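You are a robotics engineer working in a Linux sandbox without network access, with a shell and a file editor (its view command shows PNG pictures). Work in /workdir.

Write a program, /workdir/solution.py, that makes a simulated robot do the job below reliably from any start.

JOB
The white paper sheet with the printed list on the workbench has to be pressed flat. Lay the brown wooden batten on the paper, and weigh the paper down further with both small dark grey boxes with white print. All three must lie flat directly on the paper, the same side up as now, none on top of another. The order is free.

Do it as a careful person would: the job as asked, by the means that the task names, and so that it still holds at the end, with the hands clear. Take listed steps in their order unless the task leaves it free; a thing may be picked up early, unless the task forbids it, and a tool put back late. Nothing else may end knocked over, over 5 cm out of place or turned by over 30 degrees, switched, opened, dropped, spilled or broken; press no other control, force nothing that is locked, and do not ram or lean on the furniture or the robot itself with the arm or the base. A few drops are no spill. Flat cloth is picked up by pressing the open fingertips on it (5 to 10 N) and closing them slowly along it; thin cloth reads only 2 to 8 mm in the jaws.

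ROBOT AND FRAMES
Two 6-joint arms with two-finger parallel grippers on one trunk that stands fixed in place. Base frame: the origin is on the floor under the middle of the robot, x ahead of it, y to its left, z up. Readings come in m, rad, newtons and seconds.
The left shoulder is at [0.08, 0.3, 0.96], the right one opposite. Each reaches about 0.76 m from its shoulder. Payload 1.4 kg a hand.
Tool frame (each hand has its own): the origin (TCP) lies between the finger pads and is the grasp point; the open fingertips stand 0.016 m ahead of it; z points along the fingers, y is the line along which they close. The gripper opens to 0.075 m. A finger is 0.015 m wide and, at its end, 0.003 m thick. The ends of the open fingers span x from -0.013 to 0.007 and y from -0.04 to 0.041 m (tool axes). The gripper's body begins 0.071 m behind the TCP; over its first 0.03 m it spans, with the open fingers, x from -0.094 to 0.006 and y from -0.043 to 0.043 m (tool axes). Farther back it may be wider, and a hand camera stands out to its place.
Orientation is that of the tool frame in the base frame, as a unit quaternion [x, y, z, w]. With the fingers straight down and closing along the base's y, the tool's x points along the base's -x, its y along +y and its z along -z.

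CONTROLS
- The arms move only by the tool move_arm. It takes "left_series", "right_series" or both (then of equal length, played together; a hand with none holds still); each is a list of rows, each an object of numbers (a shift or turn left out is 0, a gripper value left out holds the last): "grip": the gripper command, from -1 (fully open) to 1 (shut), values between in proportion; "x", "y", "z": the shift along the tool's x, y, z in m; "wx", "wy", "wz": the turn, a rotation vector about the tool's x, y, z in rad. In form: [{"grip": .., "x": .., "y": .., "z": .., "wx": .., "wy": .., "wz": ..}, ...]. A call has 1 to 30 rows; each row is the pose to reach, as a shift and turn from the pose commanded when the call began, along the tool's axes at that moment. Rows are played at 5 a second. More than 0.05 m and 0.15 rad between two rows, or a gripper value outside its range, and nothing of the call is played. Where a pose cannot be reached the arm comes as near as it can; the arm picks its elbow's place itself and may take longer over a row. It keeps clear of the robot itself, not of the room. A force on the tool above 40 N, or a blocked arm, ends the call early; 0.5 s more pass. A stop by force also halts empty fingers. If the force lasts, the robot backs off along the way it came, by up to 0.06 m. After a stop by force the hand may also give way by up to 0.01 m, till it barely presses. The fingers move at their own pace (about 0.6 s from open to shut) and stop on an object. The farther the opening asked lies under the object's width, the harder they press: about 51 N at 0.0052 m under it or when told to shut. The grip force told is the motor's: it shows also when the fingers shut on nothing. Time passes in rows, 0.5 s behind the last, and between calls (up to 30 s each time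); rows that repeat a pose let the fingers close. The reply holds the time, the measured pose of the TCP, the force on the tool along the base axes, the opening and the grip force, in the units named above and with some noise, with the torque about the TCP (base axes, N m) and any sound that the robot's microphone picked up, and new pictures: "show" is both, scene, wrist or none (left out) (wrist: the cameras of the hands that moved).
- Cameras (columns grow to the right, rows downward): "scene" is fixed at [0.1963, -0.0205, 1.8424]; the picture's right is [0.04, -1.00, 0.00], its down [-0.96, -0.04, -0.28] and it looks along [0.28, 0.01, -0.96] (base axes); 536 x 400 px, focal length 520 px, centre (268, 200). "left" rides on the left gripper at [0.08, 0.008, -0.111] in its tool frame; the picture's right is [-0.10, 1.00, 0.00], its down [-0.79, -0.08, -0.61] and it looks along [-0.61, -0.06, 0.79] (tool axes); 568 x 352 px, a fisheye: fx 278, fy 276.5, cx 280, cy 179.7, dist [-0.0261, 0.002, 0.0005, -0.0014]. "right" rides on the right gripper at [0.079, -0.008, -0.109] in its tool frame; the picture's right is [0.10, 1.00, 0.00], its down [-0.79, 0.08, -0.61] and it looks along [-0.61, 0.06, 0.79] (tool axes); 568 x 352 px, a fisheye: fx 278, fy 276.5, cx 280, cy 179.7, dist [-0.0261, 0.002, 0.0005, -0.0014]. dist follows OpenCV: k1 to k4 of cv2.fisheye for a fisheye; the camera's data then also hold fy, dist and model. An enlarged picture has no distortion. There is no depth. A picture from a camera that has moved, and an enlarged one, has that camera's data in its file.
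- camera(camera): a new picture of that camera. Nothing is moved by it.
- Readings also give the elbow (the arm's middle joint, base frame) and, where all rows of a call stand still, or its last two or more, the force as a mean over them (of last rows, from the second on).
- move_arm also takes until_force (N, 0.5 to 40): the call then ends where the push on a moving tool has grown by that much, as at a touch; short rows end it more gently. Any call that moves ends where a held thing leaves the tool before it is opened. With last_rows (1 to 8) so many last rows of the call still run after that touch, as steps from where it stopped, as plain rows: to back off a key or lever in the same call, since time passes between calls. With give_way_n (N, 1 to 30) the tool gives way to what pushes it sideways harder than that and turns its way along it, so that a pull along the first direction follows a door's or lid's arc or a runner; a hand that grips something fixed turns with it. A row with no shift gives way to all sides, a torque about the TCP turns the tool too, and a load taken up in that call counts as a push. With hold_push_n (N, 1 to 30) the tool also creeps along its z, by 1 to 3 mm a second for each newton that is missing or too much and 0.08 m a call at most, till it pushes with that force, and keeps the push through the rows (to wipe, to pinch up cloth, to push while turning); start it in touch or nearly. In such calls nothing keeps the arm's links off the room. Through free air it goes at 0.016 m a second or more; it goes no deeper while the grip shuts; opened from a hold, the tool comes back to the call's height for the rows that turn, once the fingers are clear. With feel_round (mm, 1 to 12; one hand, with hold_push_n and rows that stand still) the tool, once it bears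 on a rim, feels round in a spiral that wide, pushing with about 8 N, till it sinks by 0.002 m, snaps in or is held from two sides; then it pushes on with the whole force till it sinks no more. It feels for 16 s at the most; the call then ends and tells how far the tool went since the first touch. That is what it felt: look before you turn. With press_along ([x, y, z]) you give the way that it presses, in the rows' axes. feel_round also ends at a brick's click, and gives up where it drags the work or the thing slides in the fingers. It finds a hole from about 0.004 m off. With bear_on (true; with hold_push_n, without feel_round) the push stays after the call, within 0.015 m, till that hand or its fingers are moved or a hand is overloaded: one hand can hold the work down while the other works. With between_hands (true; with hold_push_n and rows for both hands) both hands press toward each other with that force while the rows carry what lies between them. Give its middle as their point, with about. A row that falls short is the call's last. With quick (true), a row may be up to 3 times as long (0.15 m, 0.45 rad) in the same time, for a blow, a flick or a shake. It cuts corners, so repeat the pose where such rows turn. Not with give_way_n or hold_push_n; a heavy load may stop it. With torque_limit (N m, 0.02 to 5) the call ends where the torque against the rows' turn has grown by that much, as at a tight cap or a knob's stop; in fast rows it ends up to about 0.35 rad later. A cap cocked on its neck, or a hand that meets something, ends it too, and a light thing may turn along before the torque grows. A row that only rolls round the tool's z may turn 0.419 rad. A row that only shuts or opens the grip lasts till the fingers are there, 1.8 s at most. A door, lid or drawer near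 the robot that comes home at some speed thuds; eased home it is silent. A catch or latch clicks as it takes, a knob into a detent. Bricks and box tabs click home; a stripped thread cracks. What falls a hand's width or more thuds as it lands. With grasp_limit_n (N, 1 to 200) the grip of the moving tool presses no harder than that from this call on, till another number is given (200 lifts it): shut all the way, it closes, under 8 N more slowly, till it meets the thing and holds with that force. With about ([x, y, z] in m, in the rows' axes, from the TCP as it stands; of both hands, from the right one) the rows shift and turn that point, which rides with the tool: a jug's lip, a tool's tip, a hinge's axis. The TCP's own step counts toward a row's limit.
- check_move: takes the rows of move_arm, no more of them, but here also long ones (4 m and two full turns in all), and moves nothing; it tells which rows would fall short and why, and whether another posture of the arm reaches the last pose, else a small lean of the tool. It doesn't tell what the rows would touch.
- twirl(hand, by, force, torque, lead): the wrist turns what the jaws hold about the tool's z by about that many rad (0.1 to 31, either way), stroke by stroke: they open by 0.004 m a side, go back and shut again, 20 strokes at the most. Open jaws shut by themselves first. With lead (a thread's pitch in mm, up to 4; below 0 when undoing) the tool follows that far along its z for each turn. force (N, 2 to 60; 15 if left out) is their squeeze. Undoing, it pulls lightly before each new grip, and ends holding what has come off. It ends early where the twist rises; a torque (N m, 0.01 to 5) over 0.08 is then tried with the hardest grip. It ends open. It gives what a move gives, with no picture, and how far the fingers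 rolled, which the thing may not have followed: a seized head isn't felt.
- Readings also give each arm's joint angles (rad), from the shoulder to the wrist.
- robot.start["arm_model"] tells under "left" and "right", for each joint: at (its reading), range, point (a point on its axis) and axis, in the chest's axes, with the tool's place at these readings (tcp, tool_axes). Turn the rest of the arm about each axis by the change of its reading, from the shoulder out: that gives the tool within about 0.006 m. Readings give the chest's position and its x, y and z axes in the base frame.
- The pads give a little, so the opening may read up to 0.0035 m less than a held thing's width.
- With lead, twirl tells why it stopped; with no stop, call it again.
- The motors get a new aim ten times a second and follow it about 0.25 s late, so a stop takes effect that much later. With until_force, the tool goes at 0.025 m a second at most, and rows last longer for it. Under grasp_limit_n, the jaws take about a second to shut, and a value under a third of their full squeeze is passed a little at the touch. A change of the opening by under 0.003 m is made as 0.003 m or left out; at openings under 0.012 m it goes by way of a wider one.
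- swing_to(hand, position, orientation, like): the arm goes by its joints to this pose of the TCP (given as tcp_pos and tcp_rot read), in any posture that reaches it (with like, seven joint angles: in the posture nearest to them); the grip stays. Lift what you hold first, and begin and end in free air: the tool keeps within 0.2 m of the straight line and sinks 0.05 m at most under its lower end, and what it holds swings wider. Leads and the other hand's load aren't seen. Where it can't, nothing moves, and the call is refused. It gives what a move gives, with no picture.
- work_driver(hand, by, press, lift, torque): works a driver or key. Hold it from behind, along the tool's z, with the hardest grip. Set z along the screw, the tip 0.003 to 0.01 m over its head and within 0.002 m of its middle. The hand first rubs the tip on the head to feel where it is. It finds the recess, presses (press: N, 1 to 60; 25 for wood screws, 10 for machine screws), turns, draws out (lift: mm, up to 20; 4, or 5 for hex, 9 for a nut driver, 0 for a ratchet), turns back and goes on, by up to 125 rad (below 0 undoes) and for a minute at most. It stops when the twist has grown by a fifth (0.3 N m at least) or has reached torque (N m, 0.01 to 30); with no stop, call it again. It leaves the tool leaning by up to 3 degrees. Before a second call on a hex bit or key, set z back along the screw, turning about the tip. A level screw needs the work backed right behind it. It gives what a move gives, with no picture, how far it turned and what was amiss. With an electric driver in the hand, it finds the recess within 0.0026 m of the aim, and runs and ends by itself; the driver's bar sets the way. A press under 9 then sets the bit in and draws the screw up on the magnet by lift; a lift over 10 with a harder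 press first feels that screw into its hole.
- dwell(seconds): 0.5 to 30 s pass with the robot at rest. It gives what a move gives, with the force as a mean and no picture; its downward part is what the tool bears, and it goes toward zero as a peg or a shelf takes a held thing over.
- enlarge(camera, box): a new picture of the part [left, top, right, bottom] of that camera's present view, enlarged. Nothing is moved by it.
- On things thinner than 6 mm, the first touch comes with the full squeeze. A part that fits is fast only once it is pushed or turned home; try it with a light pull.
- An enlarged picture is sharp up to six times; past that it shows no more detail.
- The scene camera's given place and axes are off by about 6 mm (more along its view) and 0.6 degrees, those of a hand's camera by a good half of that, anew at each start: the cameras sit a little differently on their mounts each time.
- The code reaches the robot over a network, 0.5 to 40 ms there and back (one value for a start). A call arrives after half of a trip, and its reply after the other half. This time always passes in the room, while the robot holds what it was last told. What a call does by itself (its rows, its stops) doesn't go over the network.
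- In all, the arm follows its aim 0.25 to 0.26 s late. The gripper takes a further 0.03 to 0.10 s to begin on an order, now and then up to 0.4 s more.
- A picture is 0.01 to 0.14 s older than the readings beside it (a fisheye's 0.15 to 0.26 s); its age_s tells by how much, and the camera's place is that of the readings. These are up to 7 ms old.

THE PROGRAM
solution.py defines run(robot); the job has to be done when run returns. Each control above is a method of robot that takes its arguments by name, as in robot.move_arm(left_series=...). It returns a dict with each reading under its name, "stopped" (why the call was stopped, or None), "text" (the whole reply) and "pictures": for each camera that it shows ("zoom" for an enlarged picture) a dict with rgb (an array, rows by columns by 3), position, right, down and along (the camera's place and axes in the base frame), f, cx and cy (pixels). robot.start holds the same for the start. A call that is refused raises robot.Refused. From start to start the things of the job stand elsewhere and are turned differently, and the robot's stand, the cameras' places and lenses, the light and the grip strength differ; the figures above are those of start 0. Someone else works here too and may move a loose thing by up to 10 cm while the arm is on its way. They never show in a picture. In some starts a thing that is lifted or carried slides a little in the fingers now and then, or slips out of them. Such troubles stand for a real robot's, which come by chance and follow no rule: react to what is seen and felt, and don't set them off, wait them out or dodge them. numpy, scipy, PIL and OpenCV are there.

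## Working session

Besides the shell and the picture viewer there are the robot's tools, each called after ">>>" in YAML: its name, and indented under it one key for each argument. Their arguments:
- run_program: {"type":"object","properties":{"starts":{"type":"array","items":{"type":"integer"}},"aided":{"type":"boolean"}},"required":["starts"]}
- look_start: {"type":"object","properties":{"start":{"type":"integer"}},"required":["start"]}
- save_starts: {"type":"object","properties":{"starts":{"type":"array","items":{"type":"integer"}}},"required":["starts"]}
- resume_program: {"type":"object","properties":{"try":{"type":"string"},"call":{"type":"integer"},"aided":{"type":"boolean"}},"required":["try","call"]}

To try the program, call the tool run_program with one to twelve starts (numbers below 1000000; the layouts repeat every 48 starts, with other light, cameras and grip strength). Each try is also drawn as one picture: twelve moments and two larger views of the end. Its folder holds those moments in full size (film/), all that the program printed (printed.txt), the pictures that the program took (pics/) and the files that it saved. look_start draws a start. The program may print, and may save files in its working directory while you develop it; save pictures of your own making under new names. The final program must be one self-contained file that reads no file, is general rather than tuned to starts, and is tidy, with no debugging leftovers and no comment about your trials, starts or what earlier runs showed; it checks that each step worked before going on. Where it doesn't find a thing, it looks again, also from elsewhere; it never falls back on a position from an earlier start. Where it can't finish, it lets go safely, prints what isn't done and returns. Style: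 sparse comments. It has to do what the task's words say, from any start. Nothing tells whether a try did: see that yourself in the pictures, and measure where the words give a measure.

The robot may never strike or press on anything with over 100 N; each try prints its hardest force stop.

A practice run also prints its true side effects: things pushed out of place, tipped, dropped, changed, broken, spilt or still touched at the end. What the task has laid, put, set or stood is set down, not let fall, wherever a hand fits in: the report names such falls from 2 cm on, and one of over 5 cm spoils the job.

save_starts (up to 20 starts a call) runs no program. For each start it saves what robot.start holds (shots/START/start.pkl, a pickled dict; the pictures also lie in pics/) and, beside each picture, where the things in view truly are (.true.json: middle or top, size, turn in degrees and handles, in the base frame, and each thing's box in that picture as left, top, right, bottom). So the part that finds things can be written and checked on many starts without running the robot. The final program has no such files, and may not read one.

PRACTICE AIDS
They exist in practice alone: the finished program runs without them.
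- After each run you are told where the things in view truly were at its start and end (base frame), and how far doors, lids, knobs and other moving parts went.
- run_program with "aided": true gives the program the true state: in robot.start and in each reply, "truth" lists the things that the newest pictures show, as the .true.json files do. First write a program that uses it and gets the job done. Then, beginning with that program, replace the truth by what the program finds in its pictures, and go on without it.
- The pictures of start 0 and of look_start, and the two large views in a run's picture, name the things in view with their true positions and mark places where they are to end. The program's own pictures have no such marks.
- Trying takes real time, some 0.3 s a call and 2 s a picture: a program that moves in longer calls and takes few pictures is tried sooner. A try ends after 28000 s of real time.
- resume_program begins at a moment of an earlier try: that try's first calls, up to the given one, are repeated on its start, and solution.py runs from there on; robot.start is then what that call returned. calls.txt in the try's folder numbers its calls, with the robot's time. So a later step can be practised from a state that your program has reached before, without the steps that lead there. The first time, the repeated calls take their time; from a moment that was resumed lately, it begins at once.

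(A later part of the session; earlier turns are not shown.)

View /workdir/my/m2.png

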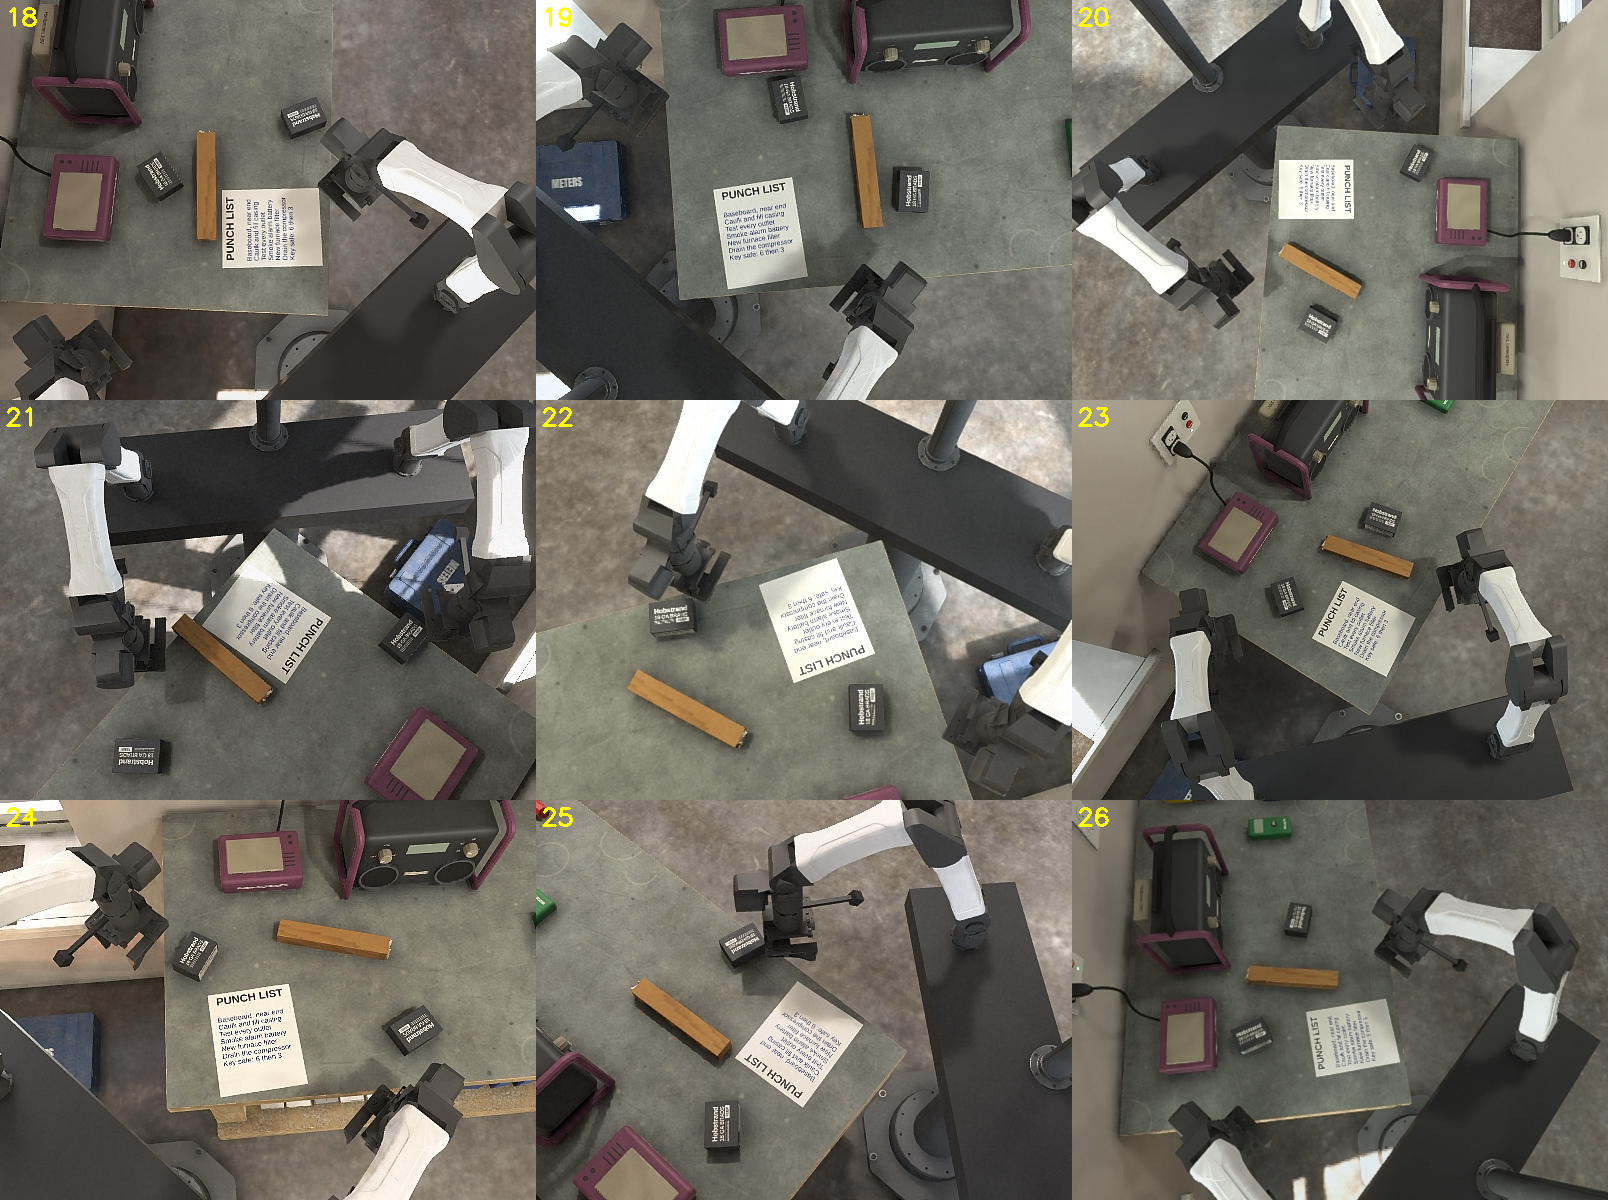

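View /workdir/my/m3.png

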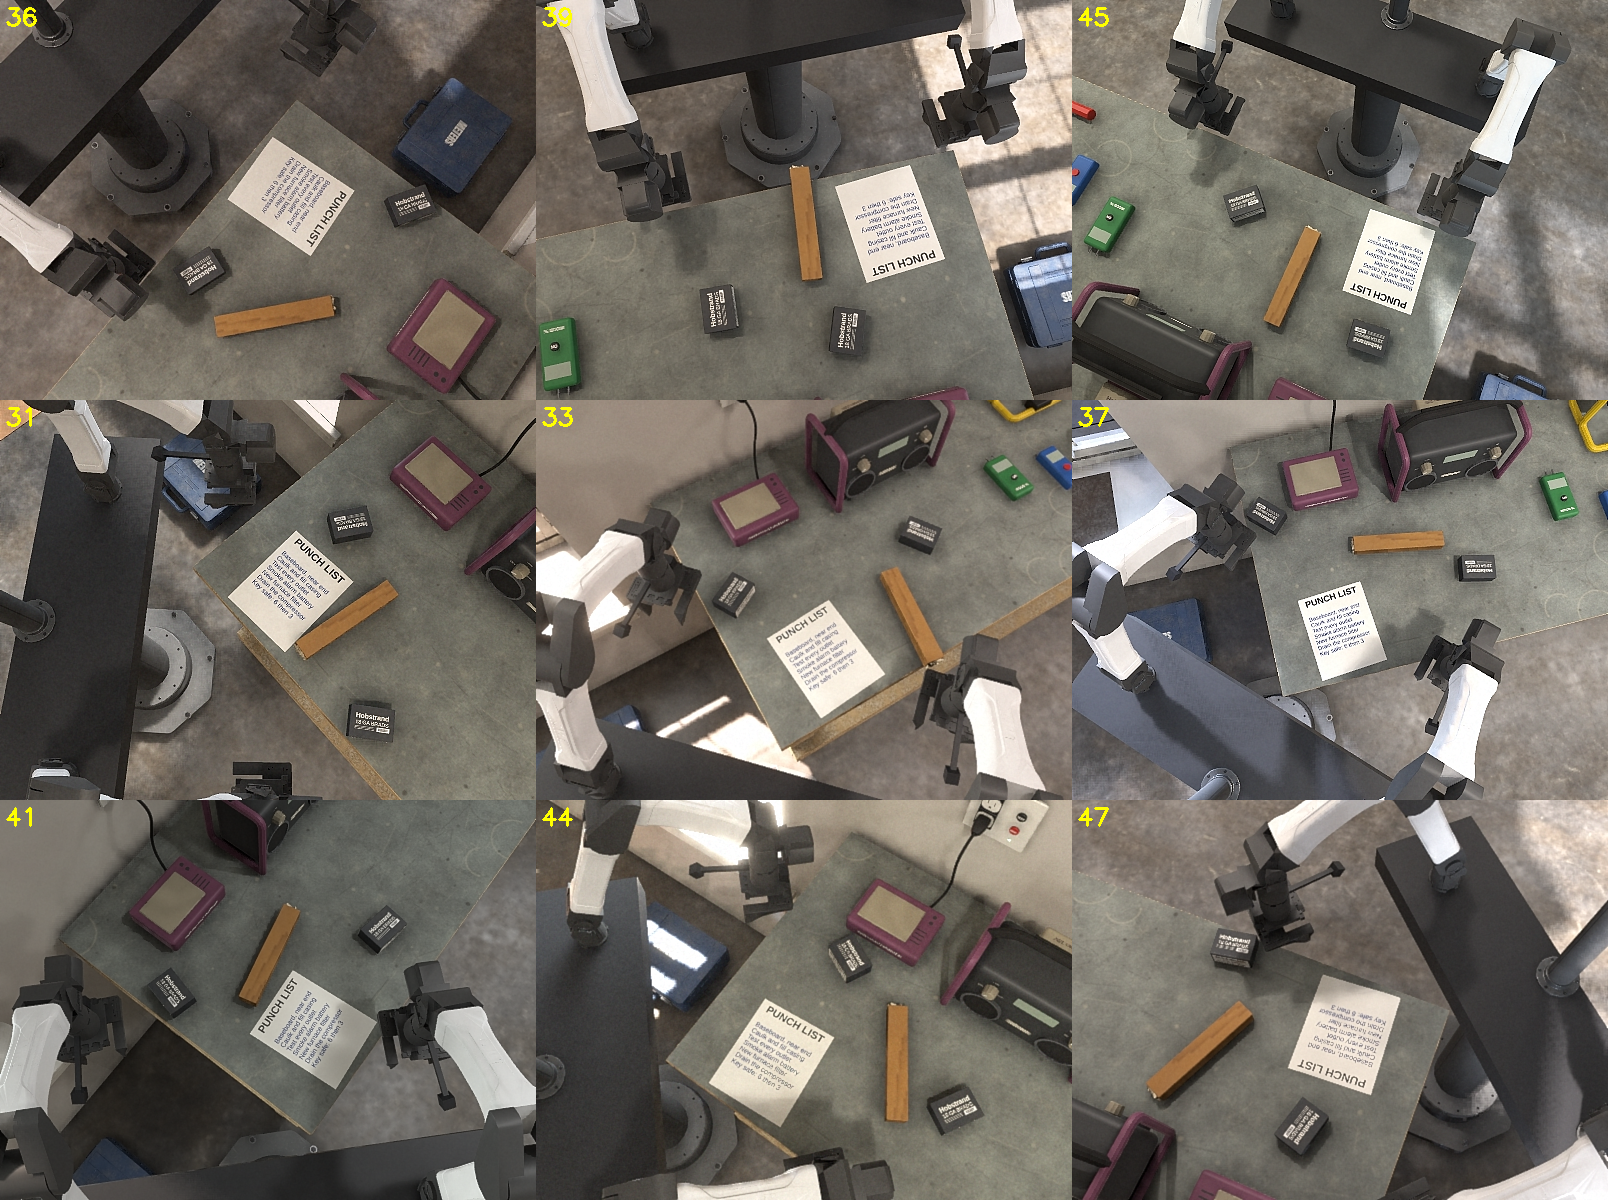

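```bash
cd /workdir; cat > my/kin0.py <<'E'
import numpy as np, json, pickle
from scipy.spatial.transform import Rotation as Rot
def fk_model(m,q):
    R=np.array(m['tool_axes']).T; p=np.array(m['tcp'])
    for i in range(6,-1,-1):
        a=np.array(m['axis'][i])
        if not a.any(): continue
        r=Rot.from_rotvec(a/np.linalg.norm(a)*(q[i]-m['at'][i])).as_matrix(); c=np.array(m['point'][i])
        p=c+r@(p-c); R=r@R
    return p+[0,0,.96],R
L1,L2,OFF,L3,L4,TX=.264,.2523,.2402,.074,.1666,.0435
LO=np.array([-2.583,-1.5359,.035,-1.5359,.035,-2.0595]);HI=np.array([3.019,2.0595,3.054,1.5359,3.1067,2.0595])
def ik(side,p,R):
    s=1 if side=='left' else -1
    z=R[...,:,2];x=R[...,:,0]
    W=p-L4*z-TX*x-np.array([.06,.3*s,.96])
    yaw=np.arctan2(W[...,1],W[...,0]); r=np.hypot(W[...,0],W[...,1])-.02
    e=np.stack([np.cos(yaw),np.sin(yaw),0*yaw],-1); n=np.stack([-np.sin(yaw),np.cos(yaw),0*yaw],-1)
    lat=np.arcsin(np.clip((z*n).sum(-1),-1,1)); pit=np.arctan2((z*e).sum(-1),z[...,2])%(2*np.pi)
    a=r-L3*np.sin(pit); b=W[...,2]-L3*np.cos(pit); D=np.hypot(a,b)
    c=(D*D-L1*L1-L2*L2)/(2*L1*L2); bend=np.arccos(np.clip(c,-1,1))
    q2=np.arctan2(a,b)-np.arctan2(L2*np.sin(bend),L1+L2*np.cos(bend)); q4=bend+OFF; q5=pit-q2-q4
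    x0=e*np.cos(pit)[...,None]; x0[...,2]=-np.sin(pit)
    y0=np.cross(z,x0); roll=np.arctan2((x*y0).sum(-1),(x*x0).sum(-1))
    q=np.stack([-s*yaw,q2,q4,q5,np.pi/2+s*lat,-s*roll],-1)
    return q,L1+L2-D
if __name__=='__main__':
    d=pickle.load(open('/workdir/shots/0/start.pkl','rb'))
    rng=np.random.default_rng(0)
    for side in('left','right'):
        for k in range(3):
            q=np.array([0,.7,0,1.2,.6,1.57,0])+rng.uniform(-.6,.6,7); q[2]=0
            p,R=fk_model(d['arm_model'][side],q)
            print(np.round(ik(side,p,R)[0]-np.delete(q,2),4))
E
python3 my/kin0.py
cat > my/reach.py <<'E'
from kin0 import *
def toolR(yaw,t):
    h=np.stack([np.cos(yaw),np.sin(yaw),0*yaw],-1); up=np.array([0,0,1.])
    z=h*np.sin(t)[...,None]-up*np.cos(t)[...,None]; x=-h*np.cos(t)[...,None]-up*np.sin(t)[...,None]
    return np.stack([x,np.cross(z,x),z],-1)
for s in range(48):
    t=json.load(open(f'/workdir/shots/{s}/pics/000_scene.true.json'))['things']
    o=f'{s:2d} '
    for x in t:
        n=x['name'].split()[-1][:3]
        if n not in('bat','box'): continue
        best=[]
        for side in('left','right'):
            for flip in(0,np.pi):
                T,O=np.meshgrid(np.radians(np.arange(-60,71,2.5)),np.array([0,-.015,.015]) if n=='box' else np.array([0,-.03,.03]))
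                y=np.full(T.shape,np.radians(x['yaw'])+flip); R=toolR(y,T)
                p=np.array(x['centre'])+O[...,None]*np.array([np.cos(y[0,0]),np.sin(y[0,0]),0])+[0,0,.005]
                q,m=ik(side,p,R)
                ok=(m>.005)&(q>LO+.05).all(-1)&(q<HI-.05).all(-1)
                if ok.any(): 
                    tt=np.degrees(T[ok]); best.append((side[0],tt[np.argmin(abs(tt))]))
        c=x['centre']; r=min(np.hypot(c[0]-.06,c[1]-.3),np.hypot(c[0]-.06,c[1]+.3))
        o+=f"| {n} r={r:.2f} "+(' '.join(f'{a}{b:.0f}' for a,b in best) or 'NONE').ljust(20)
    print(o)
E
cd my; python3 reach.py
```

```text
[ 0.0005 -0.0063  0.0124 -0.0061  0.0004  0.0002]
[-0.0002 -0.0018  0.0038 -0.0021 -0.0002 -0.0002]
[-0.0007 -0.0022  0.0044 -0.0023 -0.0007 -0.0003]
[ 0.0007 -0.0018  0.0039 -0.0017  0.0003  0.0008]
[ 0.     -0.0027  0.0061 -0.0036  0.0001  0.    ]
[-0.0004 -0.0024  0.0036 -0.0013 -0.0001 -0.0003]
 0 | bat r=0.52 r10                 | box r=0.57 NONE                | box r=0.57 r45                 
 1 | bat r=0.52 r10                 | box r=0.63 r40                 | box r=0.50 l10                 
 2 | bat r=0.63 r35                 | box r=0.61 r45                 | box r=0.47 l2                  
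 3 | bat r=0.61 r32                 | box r=0.67 NONE                | box r=0.57 r38                 
 4 | bat r=0.51 r7                  | box r=0.61 r53                 | box r=0.58 l32 r40             
 5 | bat r=0.63 l55                 | box r=0.57 r28                 | box r=0.49 l0 l7               
 6 | bat r=0.65 r48                 | box r=0.50 r10                 | box r=0.46 l0 l0 r50           
 7 | bat r=0.56 r25                 | box r=0.63 NONE                | box r=0.57 NONE                
 8 | bat r=0.62 r38                 | box r=0.58 NONE                | box r=0.45 l0 l0 r60           
 9 | bat r=0.58 r28                 | box r=0.63 r42                 | box r=0.56 l30 r50             
10 | bat r=0.47 r0                  | box r=0.64 NONE                | box r=0.56 l22                 
11 | bat r=0.54 l15                 | box r=0.67 r50                 | box r=0.52 l15                 
12 | bat r=0.54 r15                 | box r=0.64 r40                 | box r=0.77 NONE                
13 | bat r=0.51 r7                  | box r=0.58 NONE                | box r=0.63 r45                 
14 | bat r=0.46 r0                  | box r=0.49 r7 r-2              | box r=0.44 l0 r25              
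15 | bat r=0.60 r30                 | box r=0.59 r30                 | box r=0.44 l0                  
16 | bat r=0.56 r20                 | box r=0.68 r55                 | box r=0.68 l65                 
17 | bat r=0.50 r5                  | box r=0.64 r40                 | box r=0.44 l0 l0 r48           
18 | bat r=0.54 l32 r30 r-10        | box r=0.47 r0 r0               | box r=0.63 l48 r45             
19 | bat r=0.59 r30                 | box r=0.60 r35                 | box r=0.62 r55                 
20 | bat r=0.55 r15                 | box r=0.62 r35                 | box r=0.47 l0 l0               
21 | bat r=0.44 r0                  | box r=0.57 NONE                | box r=0.42 l0                  
22 | bat r=0.61 NONE                | box r=0.47 l70 r-10 r0         | box r=0.49 l5 r32              
23 | bat r=0.54 r18                 | box r=0.61 r42                 | box r=0.49 l7 r42              
24 | bat r=0.70 l63                 | box r=0.58 r28                 | box r=0.44 l0 r50              
25 | bat r=0.62 l65 r60             | box r=0.48 r2                  | box r=0.58 l68 l-58 r65        
26 | bat r=0.59 r28                 | box r=0.65 NONE                | box r=0.56 r50                 
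27 | bat r=0.63 r35                 | box r=0.63 r42                 | box r=0.55 l25 r48             
28 | bat r=0.51 r10                 | box r=0.55 r45 r-25            | box r=0.53 l18 r55             
29 | bat r=0.47 r0                  | box r=0.60 r30                 | box r=0.44 l0 l0 r40           
30 | bat r=0.56 r20                 | box r=0.66 r50                 | box r=0.53 l18 r45             
31 | bat r=0.59 l-55 l65 r32        | box r=0.59 r30                 | box r=0.53 l18                 
32 | bat r=0.56 r20                 | box r=0.55 r20                 | box r=0.50 l12 l0 r45          
33 | bat r=0.48 r2                  | box r=0.68 NONE                | box r=0.44 l0                  
34 | bat r=0.53 r10                 | box r=0.55 r22                 | box r=0.48 l5 r65              
35 | bat r=0.60 r38                 | box r=0.57 r58 r-40            | box r=0.53 l20 r55             
36 | bat r=0.67 r55                 | box r=0.51 r0 r12              | box r=0.75 NONE                
37 | bat r=0.64 l55                 | box r=0.64 NONE                | box r=0.49 l0 l7               
38 | bat r=0.63 NONE                | box r=0.47 r2                  | box r=0.57 l28                 
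39 | bat r=0.57 l32 r25             | box r=0.64 r40                 | box r=0.78 NONE                
40 | bat r=0.62 r35                 | box r=0.57 r25                 | box r=0.51 l12                 
41 | bat r=0.56 l32 r32 r-12        | box r=0.53 r20 r-22            | box r=0.47 l0 r40              
42 | bat r=0.55 r18                 | box r=0.65 NONE                | box r=0.43 l0                  
43 | bat r=0.46 r0                  | box r=0.48 r2                  | box r=0.60 l30                 
44 | bat r=0.61 r55 r-38            | box r=0.66 r45                 | box r=0.56 l32                 
45 | bat r=0.71 l58                 | box r=0.58 l55 r-42 r58        | box r=0.72 NONE                
46 | bat r=0.56 r-25 r30            | box r=0.67 r50                 | box r=0.58 l45 l-28            
47 | bat r=0.63 r35                 | box r=0.48 r2                  | box r=0.53 l22 l-20 r35        
```

```bash
cd /workdir; cat > my/base0.py <<'E'
import numpy as np, pickle, os, sys, time
from scipy.spatial.transform import Rotation as Rot
LOG=[]
def toolR(yaw,t,roll=0):
    h=np.array([np.cos(yaw),np.sin(yaw),0]); up=np.array([0,0,1.])
    z=h*np.sin(t)-up*np.cos(t); x=-h*np.cos(t)-up*np.sin(t)
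    return np.stack([x,np.cross(z,x),z],-1)@Rot.from_rotvec([0,0,roll]).as_matrix()
class Arm:
    def __init__(s,robot,side): s.r=robot; s.side=side; s.last=robot.start
    def pose(s): return np.array(s.last[s.side+'_tcp_pos']),Rot.from_quat(s.last[s.side+'_tcp_rot']).as_matrix()
    def rows(s,p,R,step=.03,ast=.1):
        p0,R0=s.pose(); d=R0.T@(p-p0); w=Rot.from_matrix(R0.T@R).as_rotvec()
        n=int(max(1,np.ceil(np.linalg.norm(d)/step),np.ceil(np.linalg.norm(w)/ast)))
        return [dict(zip(('x','y','z','wx','wy','wz'),map(float,np.r_[d,w]*(i+1)/n))) for i in range(n)]
    def call(s,rows,tag='',**k):
        s.last=s.r.move_arm(**{s.side+'_series':rows},**k); LOG.append((tag,s.side,s.last)); return s.last
    def move(s,p,R,tag='',step=.03,**k):
        rows=s.rows(p,R,step); r=s.call(rows+[rows[-1]],tag,**k)
        p1,R1=s.pose()
        print(tag,'t',r['time_s'],'err',np.round((p1-p)*1000,1),np.round(np.degrees(Rot.from_matrix(R1@R.T).as_rotvec()),1),'F',r[s.side+'_contact_force'],r['stopped'])
        return r
    def grip(s,g,**k): return s.call([{'grip':g}]*3,'grip',**k)
def dump(): pickle.dump(LOG,open('log.pkl','wb'))
E
cat my/base0.py > solution.py; cat >> solution.py <<'E'
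def run(robot):
    print(os.getcwd(), os.path.exists('/workdir/my/base0.py'), sys.version)
    LOG.append(('start','',robot.start))
    print(robot.start['truth'])
    for box in ([0,0,536,400],[200,90,468,290],[350,100,420,160]):
        z=robot.enlarge(camera='scene',box=box); LOG.append(('zoom','',z))
        print({k:(v if k!='rgb' else v.shape) for k,v in z['pictures']['zoom'].items()}); print(z['text'][:300])
    for side in('right','left'):
        a=Arm(robot,side); p,R=a.pose()
        r=a.move(p+[0,0,.15],R,'up',show='both'); print(r['text'])
        s=1 if side=='left' else -1
        for (x,y,zz,yaw,t) in [(.42,.1*s,1.03,-30*s,0),(.42,.1*s,1.03,-30*s,0),(.44,-.03,1.0,-40*s,10),(.44,-.03,1.0,0,10),(.44,-.03,1.0,-90*s,10),(.5,-.05,1.0,-40*s,30),(.56,-.1 if s<0 else .05,1.0,-30*s,45),(.56,-.1 if s<0 else .05,1.0,0,45),(.42,.1*s,1.03,-30*s,0)]:
            a.move(np.array([x,y,zz]),toolR(np.radians(yaw),np.radians(t)),'look',show='both')
        z=robot.enlarge(camera=side,box=[134,26,434,226]); LOG.append(('zoomw',side,z))
        print({k:(v if k!='rgb' else v.shape) for k,v in z['pictures']['zoom'].items()})
        if side=='right':
            p1,R1=a.pose()
            for r_ in (.62,.66,.70):
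                pt=np.array([.06+r_,-.3,.9]); Rt=toolR(0,np.radians(45)); d=R1.T@(pt-p1); w=Rot.from_matrix(R1.T@Rt).as_rotvec()
                c=robot.check_move(right_series=[dict(zip(('x','y','z','wx','wy','wz'),map(float,np.r_[d,w])))]); print(r_,c)
        a.move(p+[-.05,0,.15],R,'home')
    dump()
E
```

```text
(no output)
```

>>> run_program:
  starts: [0]
  aided: true

```text
start 0: the program ran to its end; ended at 32 s after 30 calls; force stops 0; side effects: none; picture: runs/004_start0/film.png
truly, at the start (base frame, m): rough batten middle [0.559, -0.149, 0.895], turned -141.0 degrees; punch list middle [0.437, -0.086, 0.881], its own corners [[0.311, -0.109, 0.88], [0.432, -0.214, 0.88], [0.563, -0.063, 0.88], [0.442, 0.042, 0.88]], 100% lying open; one-inch brad box middle [0.626, -0.228, 0.897], turned 98.0 degrees; one-inch brad box middle [0.569, 0.043, 0.897], turned 76.0 degrees; battery charger middle [0.735, 0.156, 0.904], turned -45.0 degrees
truly, at the end (base frame, m): rough batten middle [0.559, -0.149, 0.895], turned -141.0 degrees; punch list middle [0.437, -0.086, 0.881], its own corners [[0.311, -0.109, 0.88], [0.432, -0.214, 0.88], [0.563, -0.063, 0.88], [0.442, 0.042, 0.88]], 100% lying open; one-inch brad box middle [0.626, -0.228, 0.897], turned 98.0 degrees; one-inch brad box middle [0.569, 0.043, 0.897], turned 76.0 degrees; battery charger middle [0.735, 0.156, 0.904], turned -45.0 degrees
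truly, parts that move: radio volume knob turns from 0 (shut) to 240 (open) degrees: 0 at the start, 0 to 0 on the way, 0 at the end; radio tuning knob turns from 0 (shut) to 240 (open) degrees: 60 at the start, 60 to 60 on the way, 60 at the end; radio aerial turns from 0 (shut) to 90 (open) degrees: -0 at the start, -0 to -0 on the way, -0 at the end; outlet reset button slides from 0 (shut) to 3 (open) mm: -0 at the start, -0 to -0 on the way, -0 at the end; outlet test button slides from 0 (shut) to 3 (open) mm: -0 at the start, -0 to -0 on the way, -0 at the end
 0.914]}, {'name': 'battery charger', 'centre': [0.735, 0.156, 0.904], 'size': [0.17, 0.124, 0.048], 'yaw': -45.0, 'tilt': 0, 'foot_top_z': [0.88, 0.928]}, {'name': 'radio volume knob', 'centre': [0.834, -0.069, 1.012], 'handles': [[0.832, -0.07, 1.012]], 'moves': 'turns', 'axis': [0.71, 0.71, 0.0], 'pivot': [0.84, -0.062, 1.012], 'now': 0.0, 'shut_open': [0.0, 240.0]}], 'pictures': {}}
home t 16.3 err [19.8 23.3 -7.4] [-0.5 -1.8  2.9] F [4.5, 0.8, 2.9] None
up t 18.0 err [ -0.4  -0.4 -25.3] [ 0.1 -0.3 -0.1] F [2.4, 0.1, 0.5] None
time_s: 18.0
left_tcp_pos: [0.3974, 0.299, 1.0107]
left_tcp_rot: [0.006, 1.0, 0.003, 0.005]
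left_contact_force: [2.4, 0.1, 0.5]
left_ft_torque: [-0.02, 0.03, 0.0]
left_grip_width: 0.0749
left_grip_force: 0.1
left_joint angles: [0.005, 0.44, 0.0, 1.162, 1.531, 1.576, -0.007]
left_elbow: [0.1919, 0.2989, 1.199]
left hand out of reach, approached as far as the arm can: row 6 (row 6: joint 4 at its end (1 is at the shoulder); short by 0.027 m and 0.0 rad)
right_tcp_pos: [0.3664, -0.2773, 1.0273]
right_tcp_rot: [-0.025, 1.0, -0.001, 0.015]
right_contact_force: [4.4, 0.9, 1.7]
right_ft_torque: [-0.02, -0.03, -0.07]
right_grip_width: 0.0749
right_grip_force: 0.1
right_joint angles: [0.073, 0.3, 0.0, 1.283, 1.527, 1.576, 0.023]
right_elbow: [0.1578, -0.2929, 1.2121]
left joints allow a turn about the tool's z of: [2.094, -2.094]
chest position: [-0.0001, 0.0001, 0.96]
chest axes: [[1.0, 0.0, 0.0], [0.0, 1.0, 0.0], [0.0, 0.0, 1.0]]
look t 19.0 err [-22.1 171.7 -18.6] [-0.1 -0.8 25. ] F [-4.9, -0.2, -1.8] None
look t 19.9 err [-19.8 152.9 -19.3] [-0.3 -1.1 22.5] F [2.4, 0.4, 0.9] None
look t 21.5 err [-26.3 169.7   6.7] [ 2.   4.5 19.3] F [-2.8, 0.7, -1.1] None
look t 22.2 err [-23.  151.9   4.8] [ -0.    3.9 -18.5] F [1.9, -0.6, 0.8] None
look t 23.2 err [-22.9 136.2   2.4] [ 2.9  2.2 63.9] F [-5.6, 3.3, -3.1] None
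look t 24.6 err [-33.2  67.3   2.3] [4.8 8.2 5.9] F [0.3, 0.2, 0.2] None
look t 26.3 err [ -1.9  -0.9 -12.9] [ 0.7  1.3 -0.1] F [6.7, -3.6, 2.4] None
look t 28.3 err [ 0.2  0.8 13.2] [-0.8 -1.3 -0.5] F [-5.2, 3.9, -1.6] None
look t 30.0 err [ 58.2 -21.  -10. ] [ -5.2 -19.4  12.2] F [-0.8, 0.2, 0.1] None
{'position': array([0.3714, 0.1165, 1.0975]), 'right': array([0.3791, 0.9213, 0.0862]), 'down': array([ 0.4731, -0.273 ,  0.8376]), 'along': array([ 0.7953, -0.2767, -0.5394]), 'f': 406.5, 'cx': 273.9, 'cy': 392.4, 'age_s': 0.206, 'rgb': (568, 568, 3)}
home t 32.4 err [ 17.  -25.1  -5.8] [ 0.2 -1.9 -2. ] F [6.4, -1.9, 4.0] None
```

```bash
cd /workdir/runs/004_start0; ls . pics | head -70 | tr '\n' ' '; echo; cut -c1-420 printed.txt | grep -v '^left_\|^right_\|^chest' | head -48; head -c 900 calls.txt
```

```text
.: calls.txt film film.png log.pkl pics printed.txt solution.py  pics: 000_left.json 000_left.png 000_right.json 000_right.png 000_scene.json 000_scene.png 001_zoom.json 001_zoom.png 002_zoom.json 002_zoom.png 003_zoom.json 003_zoom.png 004_right.json 004_right.png 004_scene.json 004_scene.png 005_right.json 005_right.png 005_scene.json 005_scene.png 006_right.json 006_right.png 006_scene.json 006_scene.png 007_right.json 007_right.png 007_scene.json 007_scene.png 008_right.json 008_right.png 008_scene.json 008_scene.png 009_right.json 009_right.png 009_scene.json 009_scene.png 010_right.json 010_right.png 010_scene.json 010_scene.png 011_right.json 011_right.png 011_scene.json 011_scene.png 012_right.json 012_right.png 012_scene.json 012_scene.png 013_right.json 013_right.png 013_scene.json 013_scene.png 014_zoom.json 014_zoom.png 019_left.json 019_left.png 019_scene.json 019_scene.png 020_left.json 020_left.png 
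/workdir/runs/004_start0 True 3.13.15 (main, Aug  5 2026, 12:25:43) [GCC 15.3.0]
[{'name': 'rough batten', 'centre': [0.559, -0.149, 0.895], 'size': [0.22, 0.038, 0.03], 'yaw': -141.0, 'tilt': 0, 'foot_top_z': [0.88, 0.91]}, {'name': 'punch list', 'centre': [0.437, -0.086, 0.881], 'corners': [[0.442, 0.042, 0.88], [0.311, -0.109, 0.88], [0.432, -0.214, 0.88], [0.563, -0.063, 0.88]], 'top_z': 0.882, 'own_corners': [[0.311, -0.109, 0.88], [0.432, -0.214, 0.88], [0.563, -0.063, 0.88], [0.442, 0.042,
{'position': array([ 0.1963, -0.0205,  1.8424]), 'right': array([ 0.044, -0.999,  0.   ]), 'down': array([-0.9584, -0.0422, -0.2823]), 'along': array([ 0.2821,  0.0124, -0.9593]), 'f': 519.9, 'cx': 268.0, 'cy': 200.0, 'age_s': 0.109, 'rgb': (400, 536, 3)}
1.00 times; it has an f, cx and cy of its own
{'position': array([ 0.1963, -0.0205,  1.8424]), 'right': array([ 0.044, -0.999,  0.   ]), 'down': array([-0.9584, -0.0422, -0.2823]), 'along': array([ 0.2821,  0.0124, -0.9593]), 'f': 1039.8, 'cx': 136.0, 'cy': 220.0, 'age_s': 0.106, 'rgb': (400, 536, 3)}
2.00 times; it has an f, cx and cy of its own
{'position': array([ 0.1963, -0.0205,  1.8424]), 'right': array([ 0.044, -0.999,  0.   ]), 'down': array([-0.9584, -0.0422, -0.2823]), 'along': array([ 0.2821,  0.0124, -0.9593]), 'f': 3466.1, 'cx': -512.0, 'cy': 666.7, 'age_s': 0.113, 'rgb': (400, 536, 3)}
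6.67 times; it has an f, cx and cy of its own
up t 1.6 err [ -1.4  -0.1 -27.8] [-0.   0.3  0. ] F [-2.7, 0.0, -1.4] None
time_s: 1.6
right hand out of reach, approached as far as the arm can: row 5 (row 5: joint 4 at its end (1 is at the shoulder); short by 0.024 m and 0.0 rad)
right joints allow a turn about the tool's z of: [2.094, -2.094]
look t 2.4 err [ -23.6 -181.3  -20.5] [  0.4  -0.1 -27.1] F [-6.5, -0.9, -4.4] None
look t 3.2 err [ -23.3 -164.3  -19. ] [  0.6  -0.5 -24.4] F [-4.5, -1.7, -2.9] None
look t 4.9 err [-14.6 -79.5   3.8] [ -0.8   2.5 -11.9] F [-2.0, -0.9, -1.4] None
look t 5.9 err [-12.2 -64.9   1.8] [ 0.2  1.7 22.7] F [-5.5, -2.0, -3.3] None
look t 7.0 err [-10.3 -56.3   0.4] [ -0.8   0.6 -56.7] F [-4.9, -2.1, -2.1] None
look t 8.6 err [ 0.6  5.7 -8.2] [-0.7  0.9  0.6] F [-0.8, -0.3, -0.6] None
look t 10.1 err [ 0.  -0.3  0.4] [ 0.3 -0.1  0.2] F [8.4, 2.9, 2.2] None
look t 12.1 err [-1.4 -1.9  9. ] [ 0.5 -1.1 -0. ] F [-4.7, -3.2, -2.5] None
look t 14.0 err [49.4 -1.3 -8.7] [  4.6 -16.2 -11. ] F [-1.3, -0.5, 1.1] None
{'position': array([ 0.3698, -0.1389,  1.1031]), 'right': array([-0.4071,  0.9106, -0.0707]), 'down': array([0.5121, 0.2916, 0.8079]), 'along': array([ 0.7563,  0.2928, -0.585 ]), 'f': 406.5, 'cx': 273.9, 'cy': 392.4, 'age_s': 0.235, 'rgb': (568, 568, 3)}
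0.62 {'stopped': None, 'text': 'every row is in reach', 'every row is in reach': '', 'truth': [{'name': 'rough batten', 'centre': [0.559, -0.149, 0.895], 'size': [0.22, 0.038, 0.03], 'yaw': -141.0, 'tilt': 0, 'foot_top_z': [0.88, 0.91]}, {'name': 'punch list', 'centre': [0.437, -0.086, 0.881], 'corners': [[0.442, 0.042, 0.88], [0.311, -0.109, 0.88], [0.432, -0.214, 0.88], [0.563, -0.063, 0.88]], 'top_z': 0.882, 'own_
0.66 {'stopped': None, 'text': 'right hand would fall short: row 1 (row 1: the arm is stretched; short by 0.011 m and 0.017 rad; no clear posture reaches the last pose from here; it does with the tool turned by [0.0, -0.262, 0.0] rad about the base axes)', 'right hand would fall short': 'row 1 (row 1: the arm is stretched; short by 0.011 m and 0.017 rad; no clear posture reaches the last pose from here; it does with 
0.7 {'stopped': None, 'text': "right hand would fall short: row 1 (row 1: the arm can't take that pose from this posture; short by 0.141 m and 0.209 rad; no clear posture reaches the last pose from here; it does with the tool turned by [0.0, -0.524, 0.0] rad about the base axes)", 'right hand would fall short': "row 1 (row 1: the arm can't take that pose from this posture; short by 0.141 m and 0.209 rad; no clear pos
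home t 16.3 err [19.8 23.3 -7.4] [-0.5 -1.8  2.9] F [4.5, 0.8, 2.9] None
up t 18.0 err [ -0.4  -0.4 -25.3] [ 0.1 -0.3 -0.1] F [2.4, 0.1, 0.5] None
time_s: 18.0
left hand out of reach, approached as far as the arm can: row 6 (row 6: joint 4 at its end (1 is at the shoulder); short by 0.027 m and 0.0 rad)
left joints allow a turn about the tool's z of: [2.094, -2.094]
look t 19.0 err [-22.1 171.7 -18.6] [-0.1 -0.8 25. ] F [-4.9, -0.2, -1.8] None
look t 19.9 err [-19.8 152.9 -19.3] [-0.3 -1.1 22.5] F [2.4, 0.4, 0.9] None
look t 21.5 err [-26.3 169.7   6.7] [ 2.   4.5 19.3] F [-2.8, 0.7, -1.1] None
look t 22.2 err [-23.  151.9   4.8] [ -0.    3.9 -18.5] F [1.9, -0.6, 0.8] None
look t 23.2 err [-22.9 136.2   2.4] [ 2.9  2.2 63.9] F [-5.6, 3.3, -3.1] None
look t 24.6 err [-33.2  67.3   2.3] [4.8 8.2 5.9] F [0.3, 0.2, 0.2] None
look t 26.3 err [ -1.9  -0.9 -12.9] [ 0.7  1.3 -0.1] F [6.7, -3.6, 2.4] None
look t 28.3 err [ 0.2  0.8 13.2] [-0.8 -1.3 -0.5] F [-5.2, 3.9, -1.6] None
look t 30.0 err [ 58.2 -21.  -10. ] [ -5.2 -19.4  12.2] F [-0.8, 0.2, 0.1] None
{'position': array([0.3714, 0.1165, 1.0975]), 'right': array([0.3791, 0.9213, 0.0862]), 'down': array([ 0.4731, -0.273 ,  0.8376]), 'along': array([ 0.7953, -0.2767, -0.5394]), 'f': 406.5, 'cx': 273.9, 'cy': 392.4, 'age_s': 0.206, 'rgb': (568, 568, 3)}
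home t 32.4 err [ 17.  -25.1  -5.8] [ 0.2 -1.9 -2. ] F [6.4, -1.9, 4.0] None
1 0.0 s enlarge
2 0.1 s enlarge
3 0.1 s enlarge
4 1.6 s move_arm
5 2.4 s move_arm
6 3.2 s move_arm
7 4.9 s move_arm
8 5.9 s move_arm
9 7.0 s move_arm
10 8.6 s move_arm
11 10.1 s move_arm
12 12.1 s move_arm
13 14.0 s move_arm
14 14.1 s enlarge
15 14.1 s check_move
16 14.1 s check_move
17 14.2 s check_move
18 16.3 s move_arm
19 18.0 s move_arm
20 19.0 s move_arm
21 19.9 s move_arm
22 21.5 s move_arm
23 22.2 s move_arm
24 23.2 s move_arm
25 24.6 s move_arm
26 26.3 s move_arm
27 28.3 s move_arm
28 30.0 s move_arm
29 30.1 s enlarge
30 32.4 s move_arm
```

View /workdir/runs/004_start0/film.png

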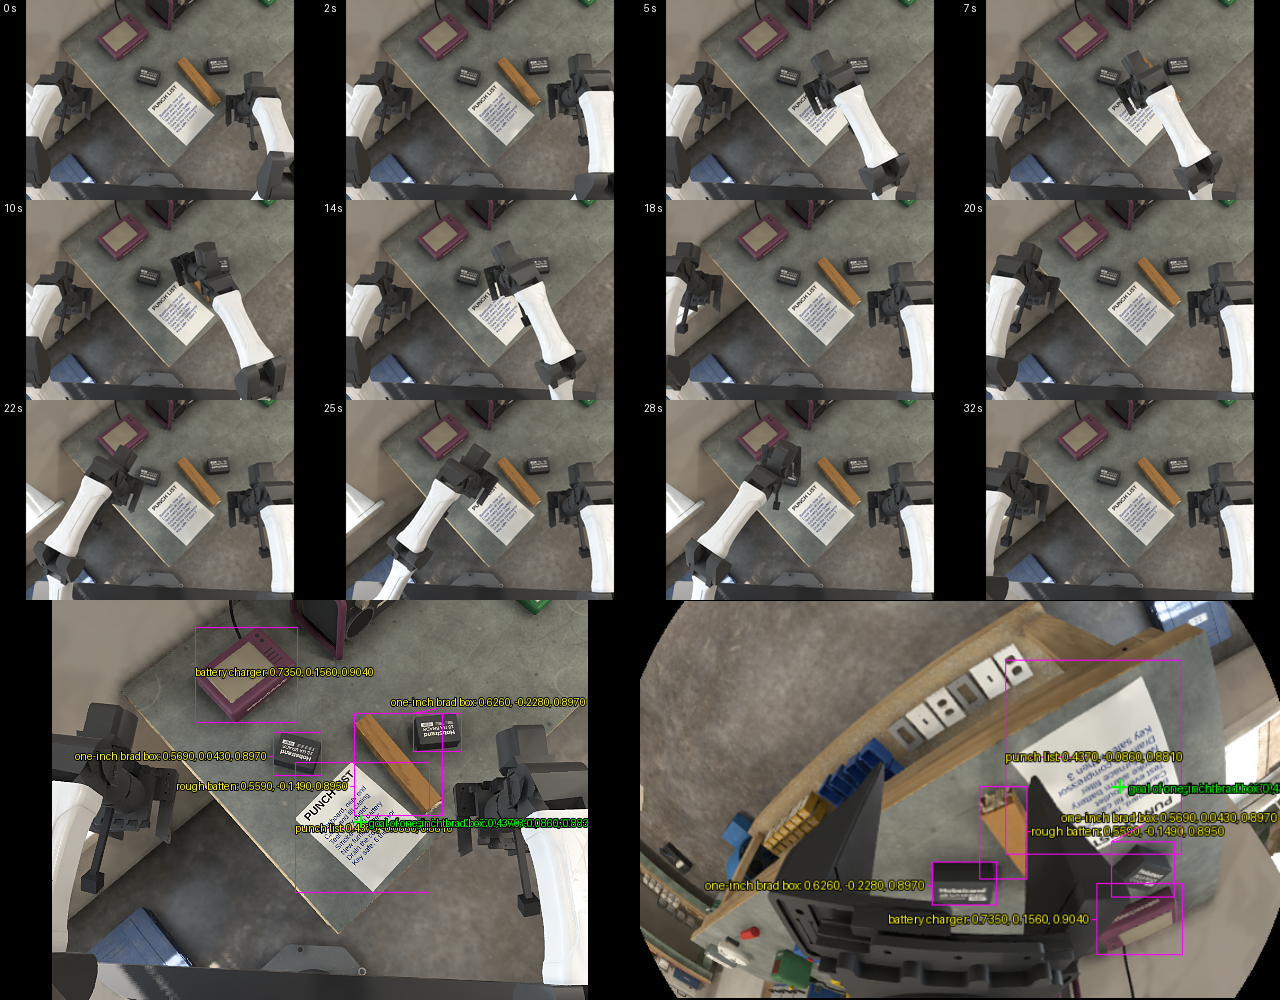

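```bash
cd /workdir/runs/004_start0/pics; cat > /workdir/my/tile.py <<'E'
import sys,cv2,numpy as np
out,n=sys.argv[1],int(sys.argv[2]); ims=[cv2.imread(f) for f in sys.argv[3:]]
H=max(i.shape[0] for i in ims);W=max(i.shape[1] for i in ims)
ims=[cv2.copyMakeBorder(i,0,H-i.shape[0],0,W-i.shape[1],0) for i in ims]
while len(ims)%n: ims.append(ims[0]*0)
cv2.imwrite(out,np.vstack([np.hstack(ims[i:i+n]) for i in range(0,len(ims),n)]))
E
python3 /workdir/my/tile.py /workdir/my/t.png 3 002_zoom.png 003_zoom.png 007_right.png 009_right.png 010_right.png 011_right.png 025_left.png 026_left.png 027_left.png
```

```text
(no output)
```

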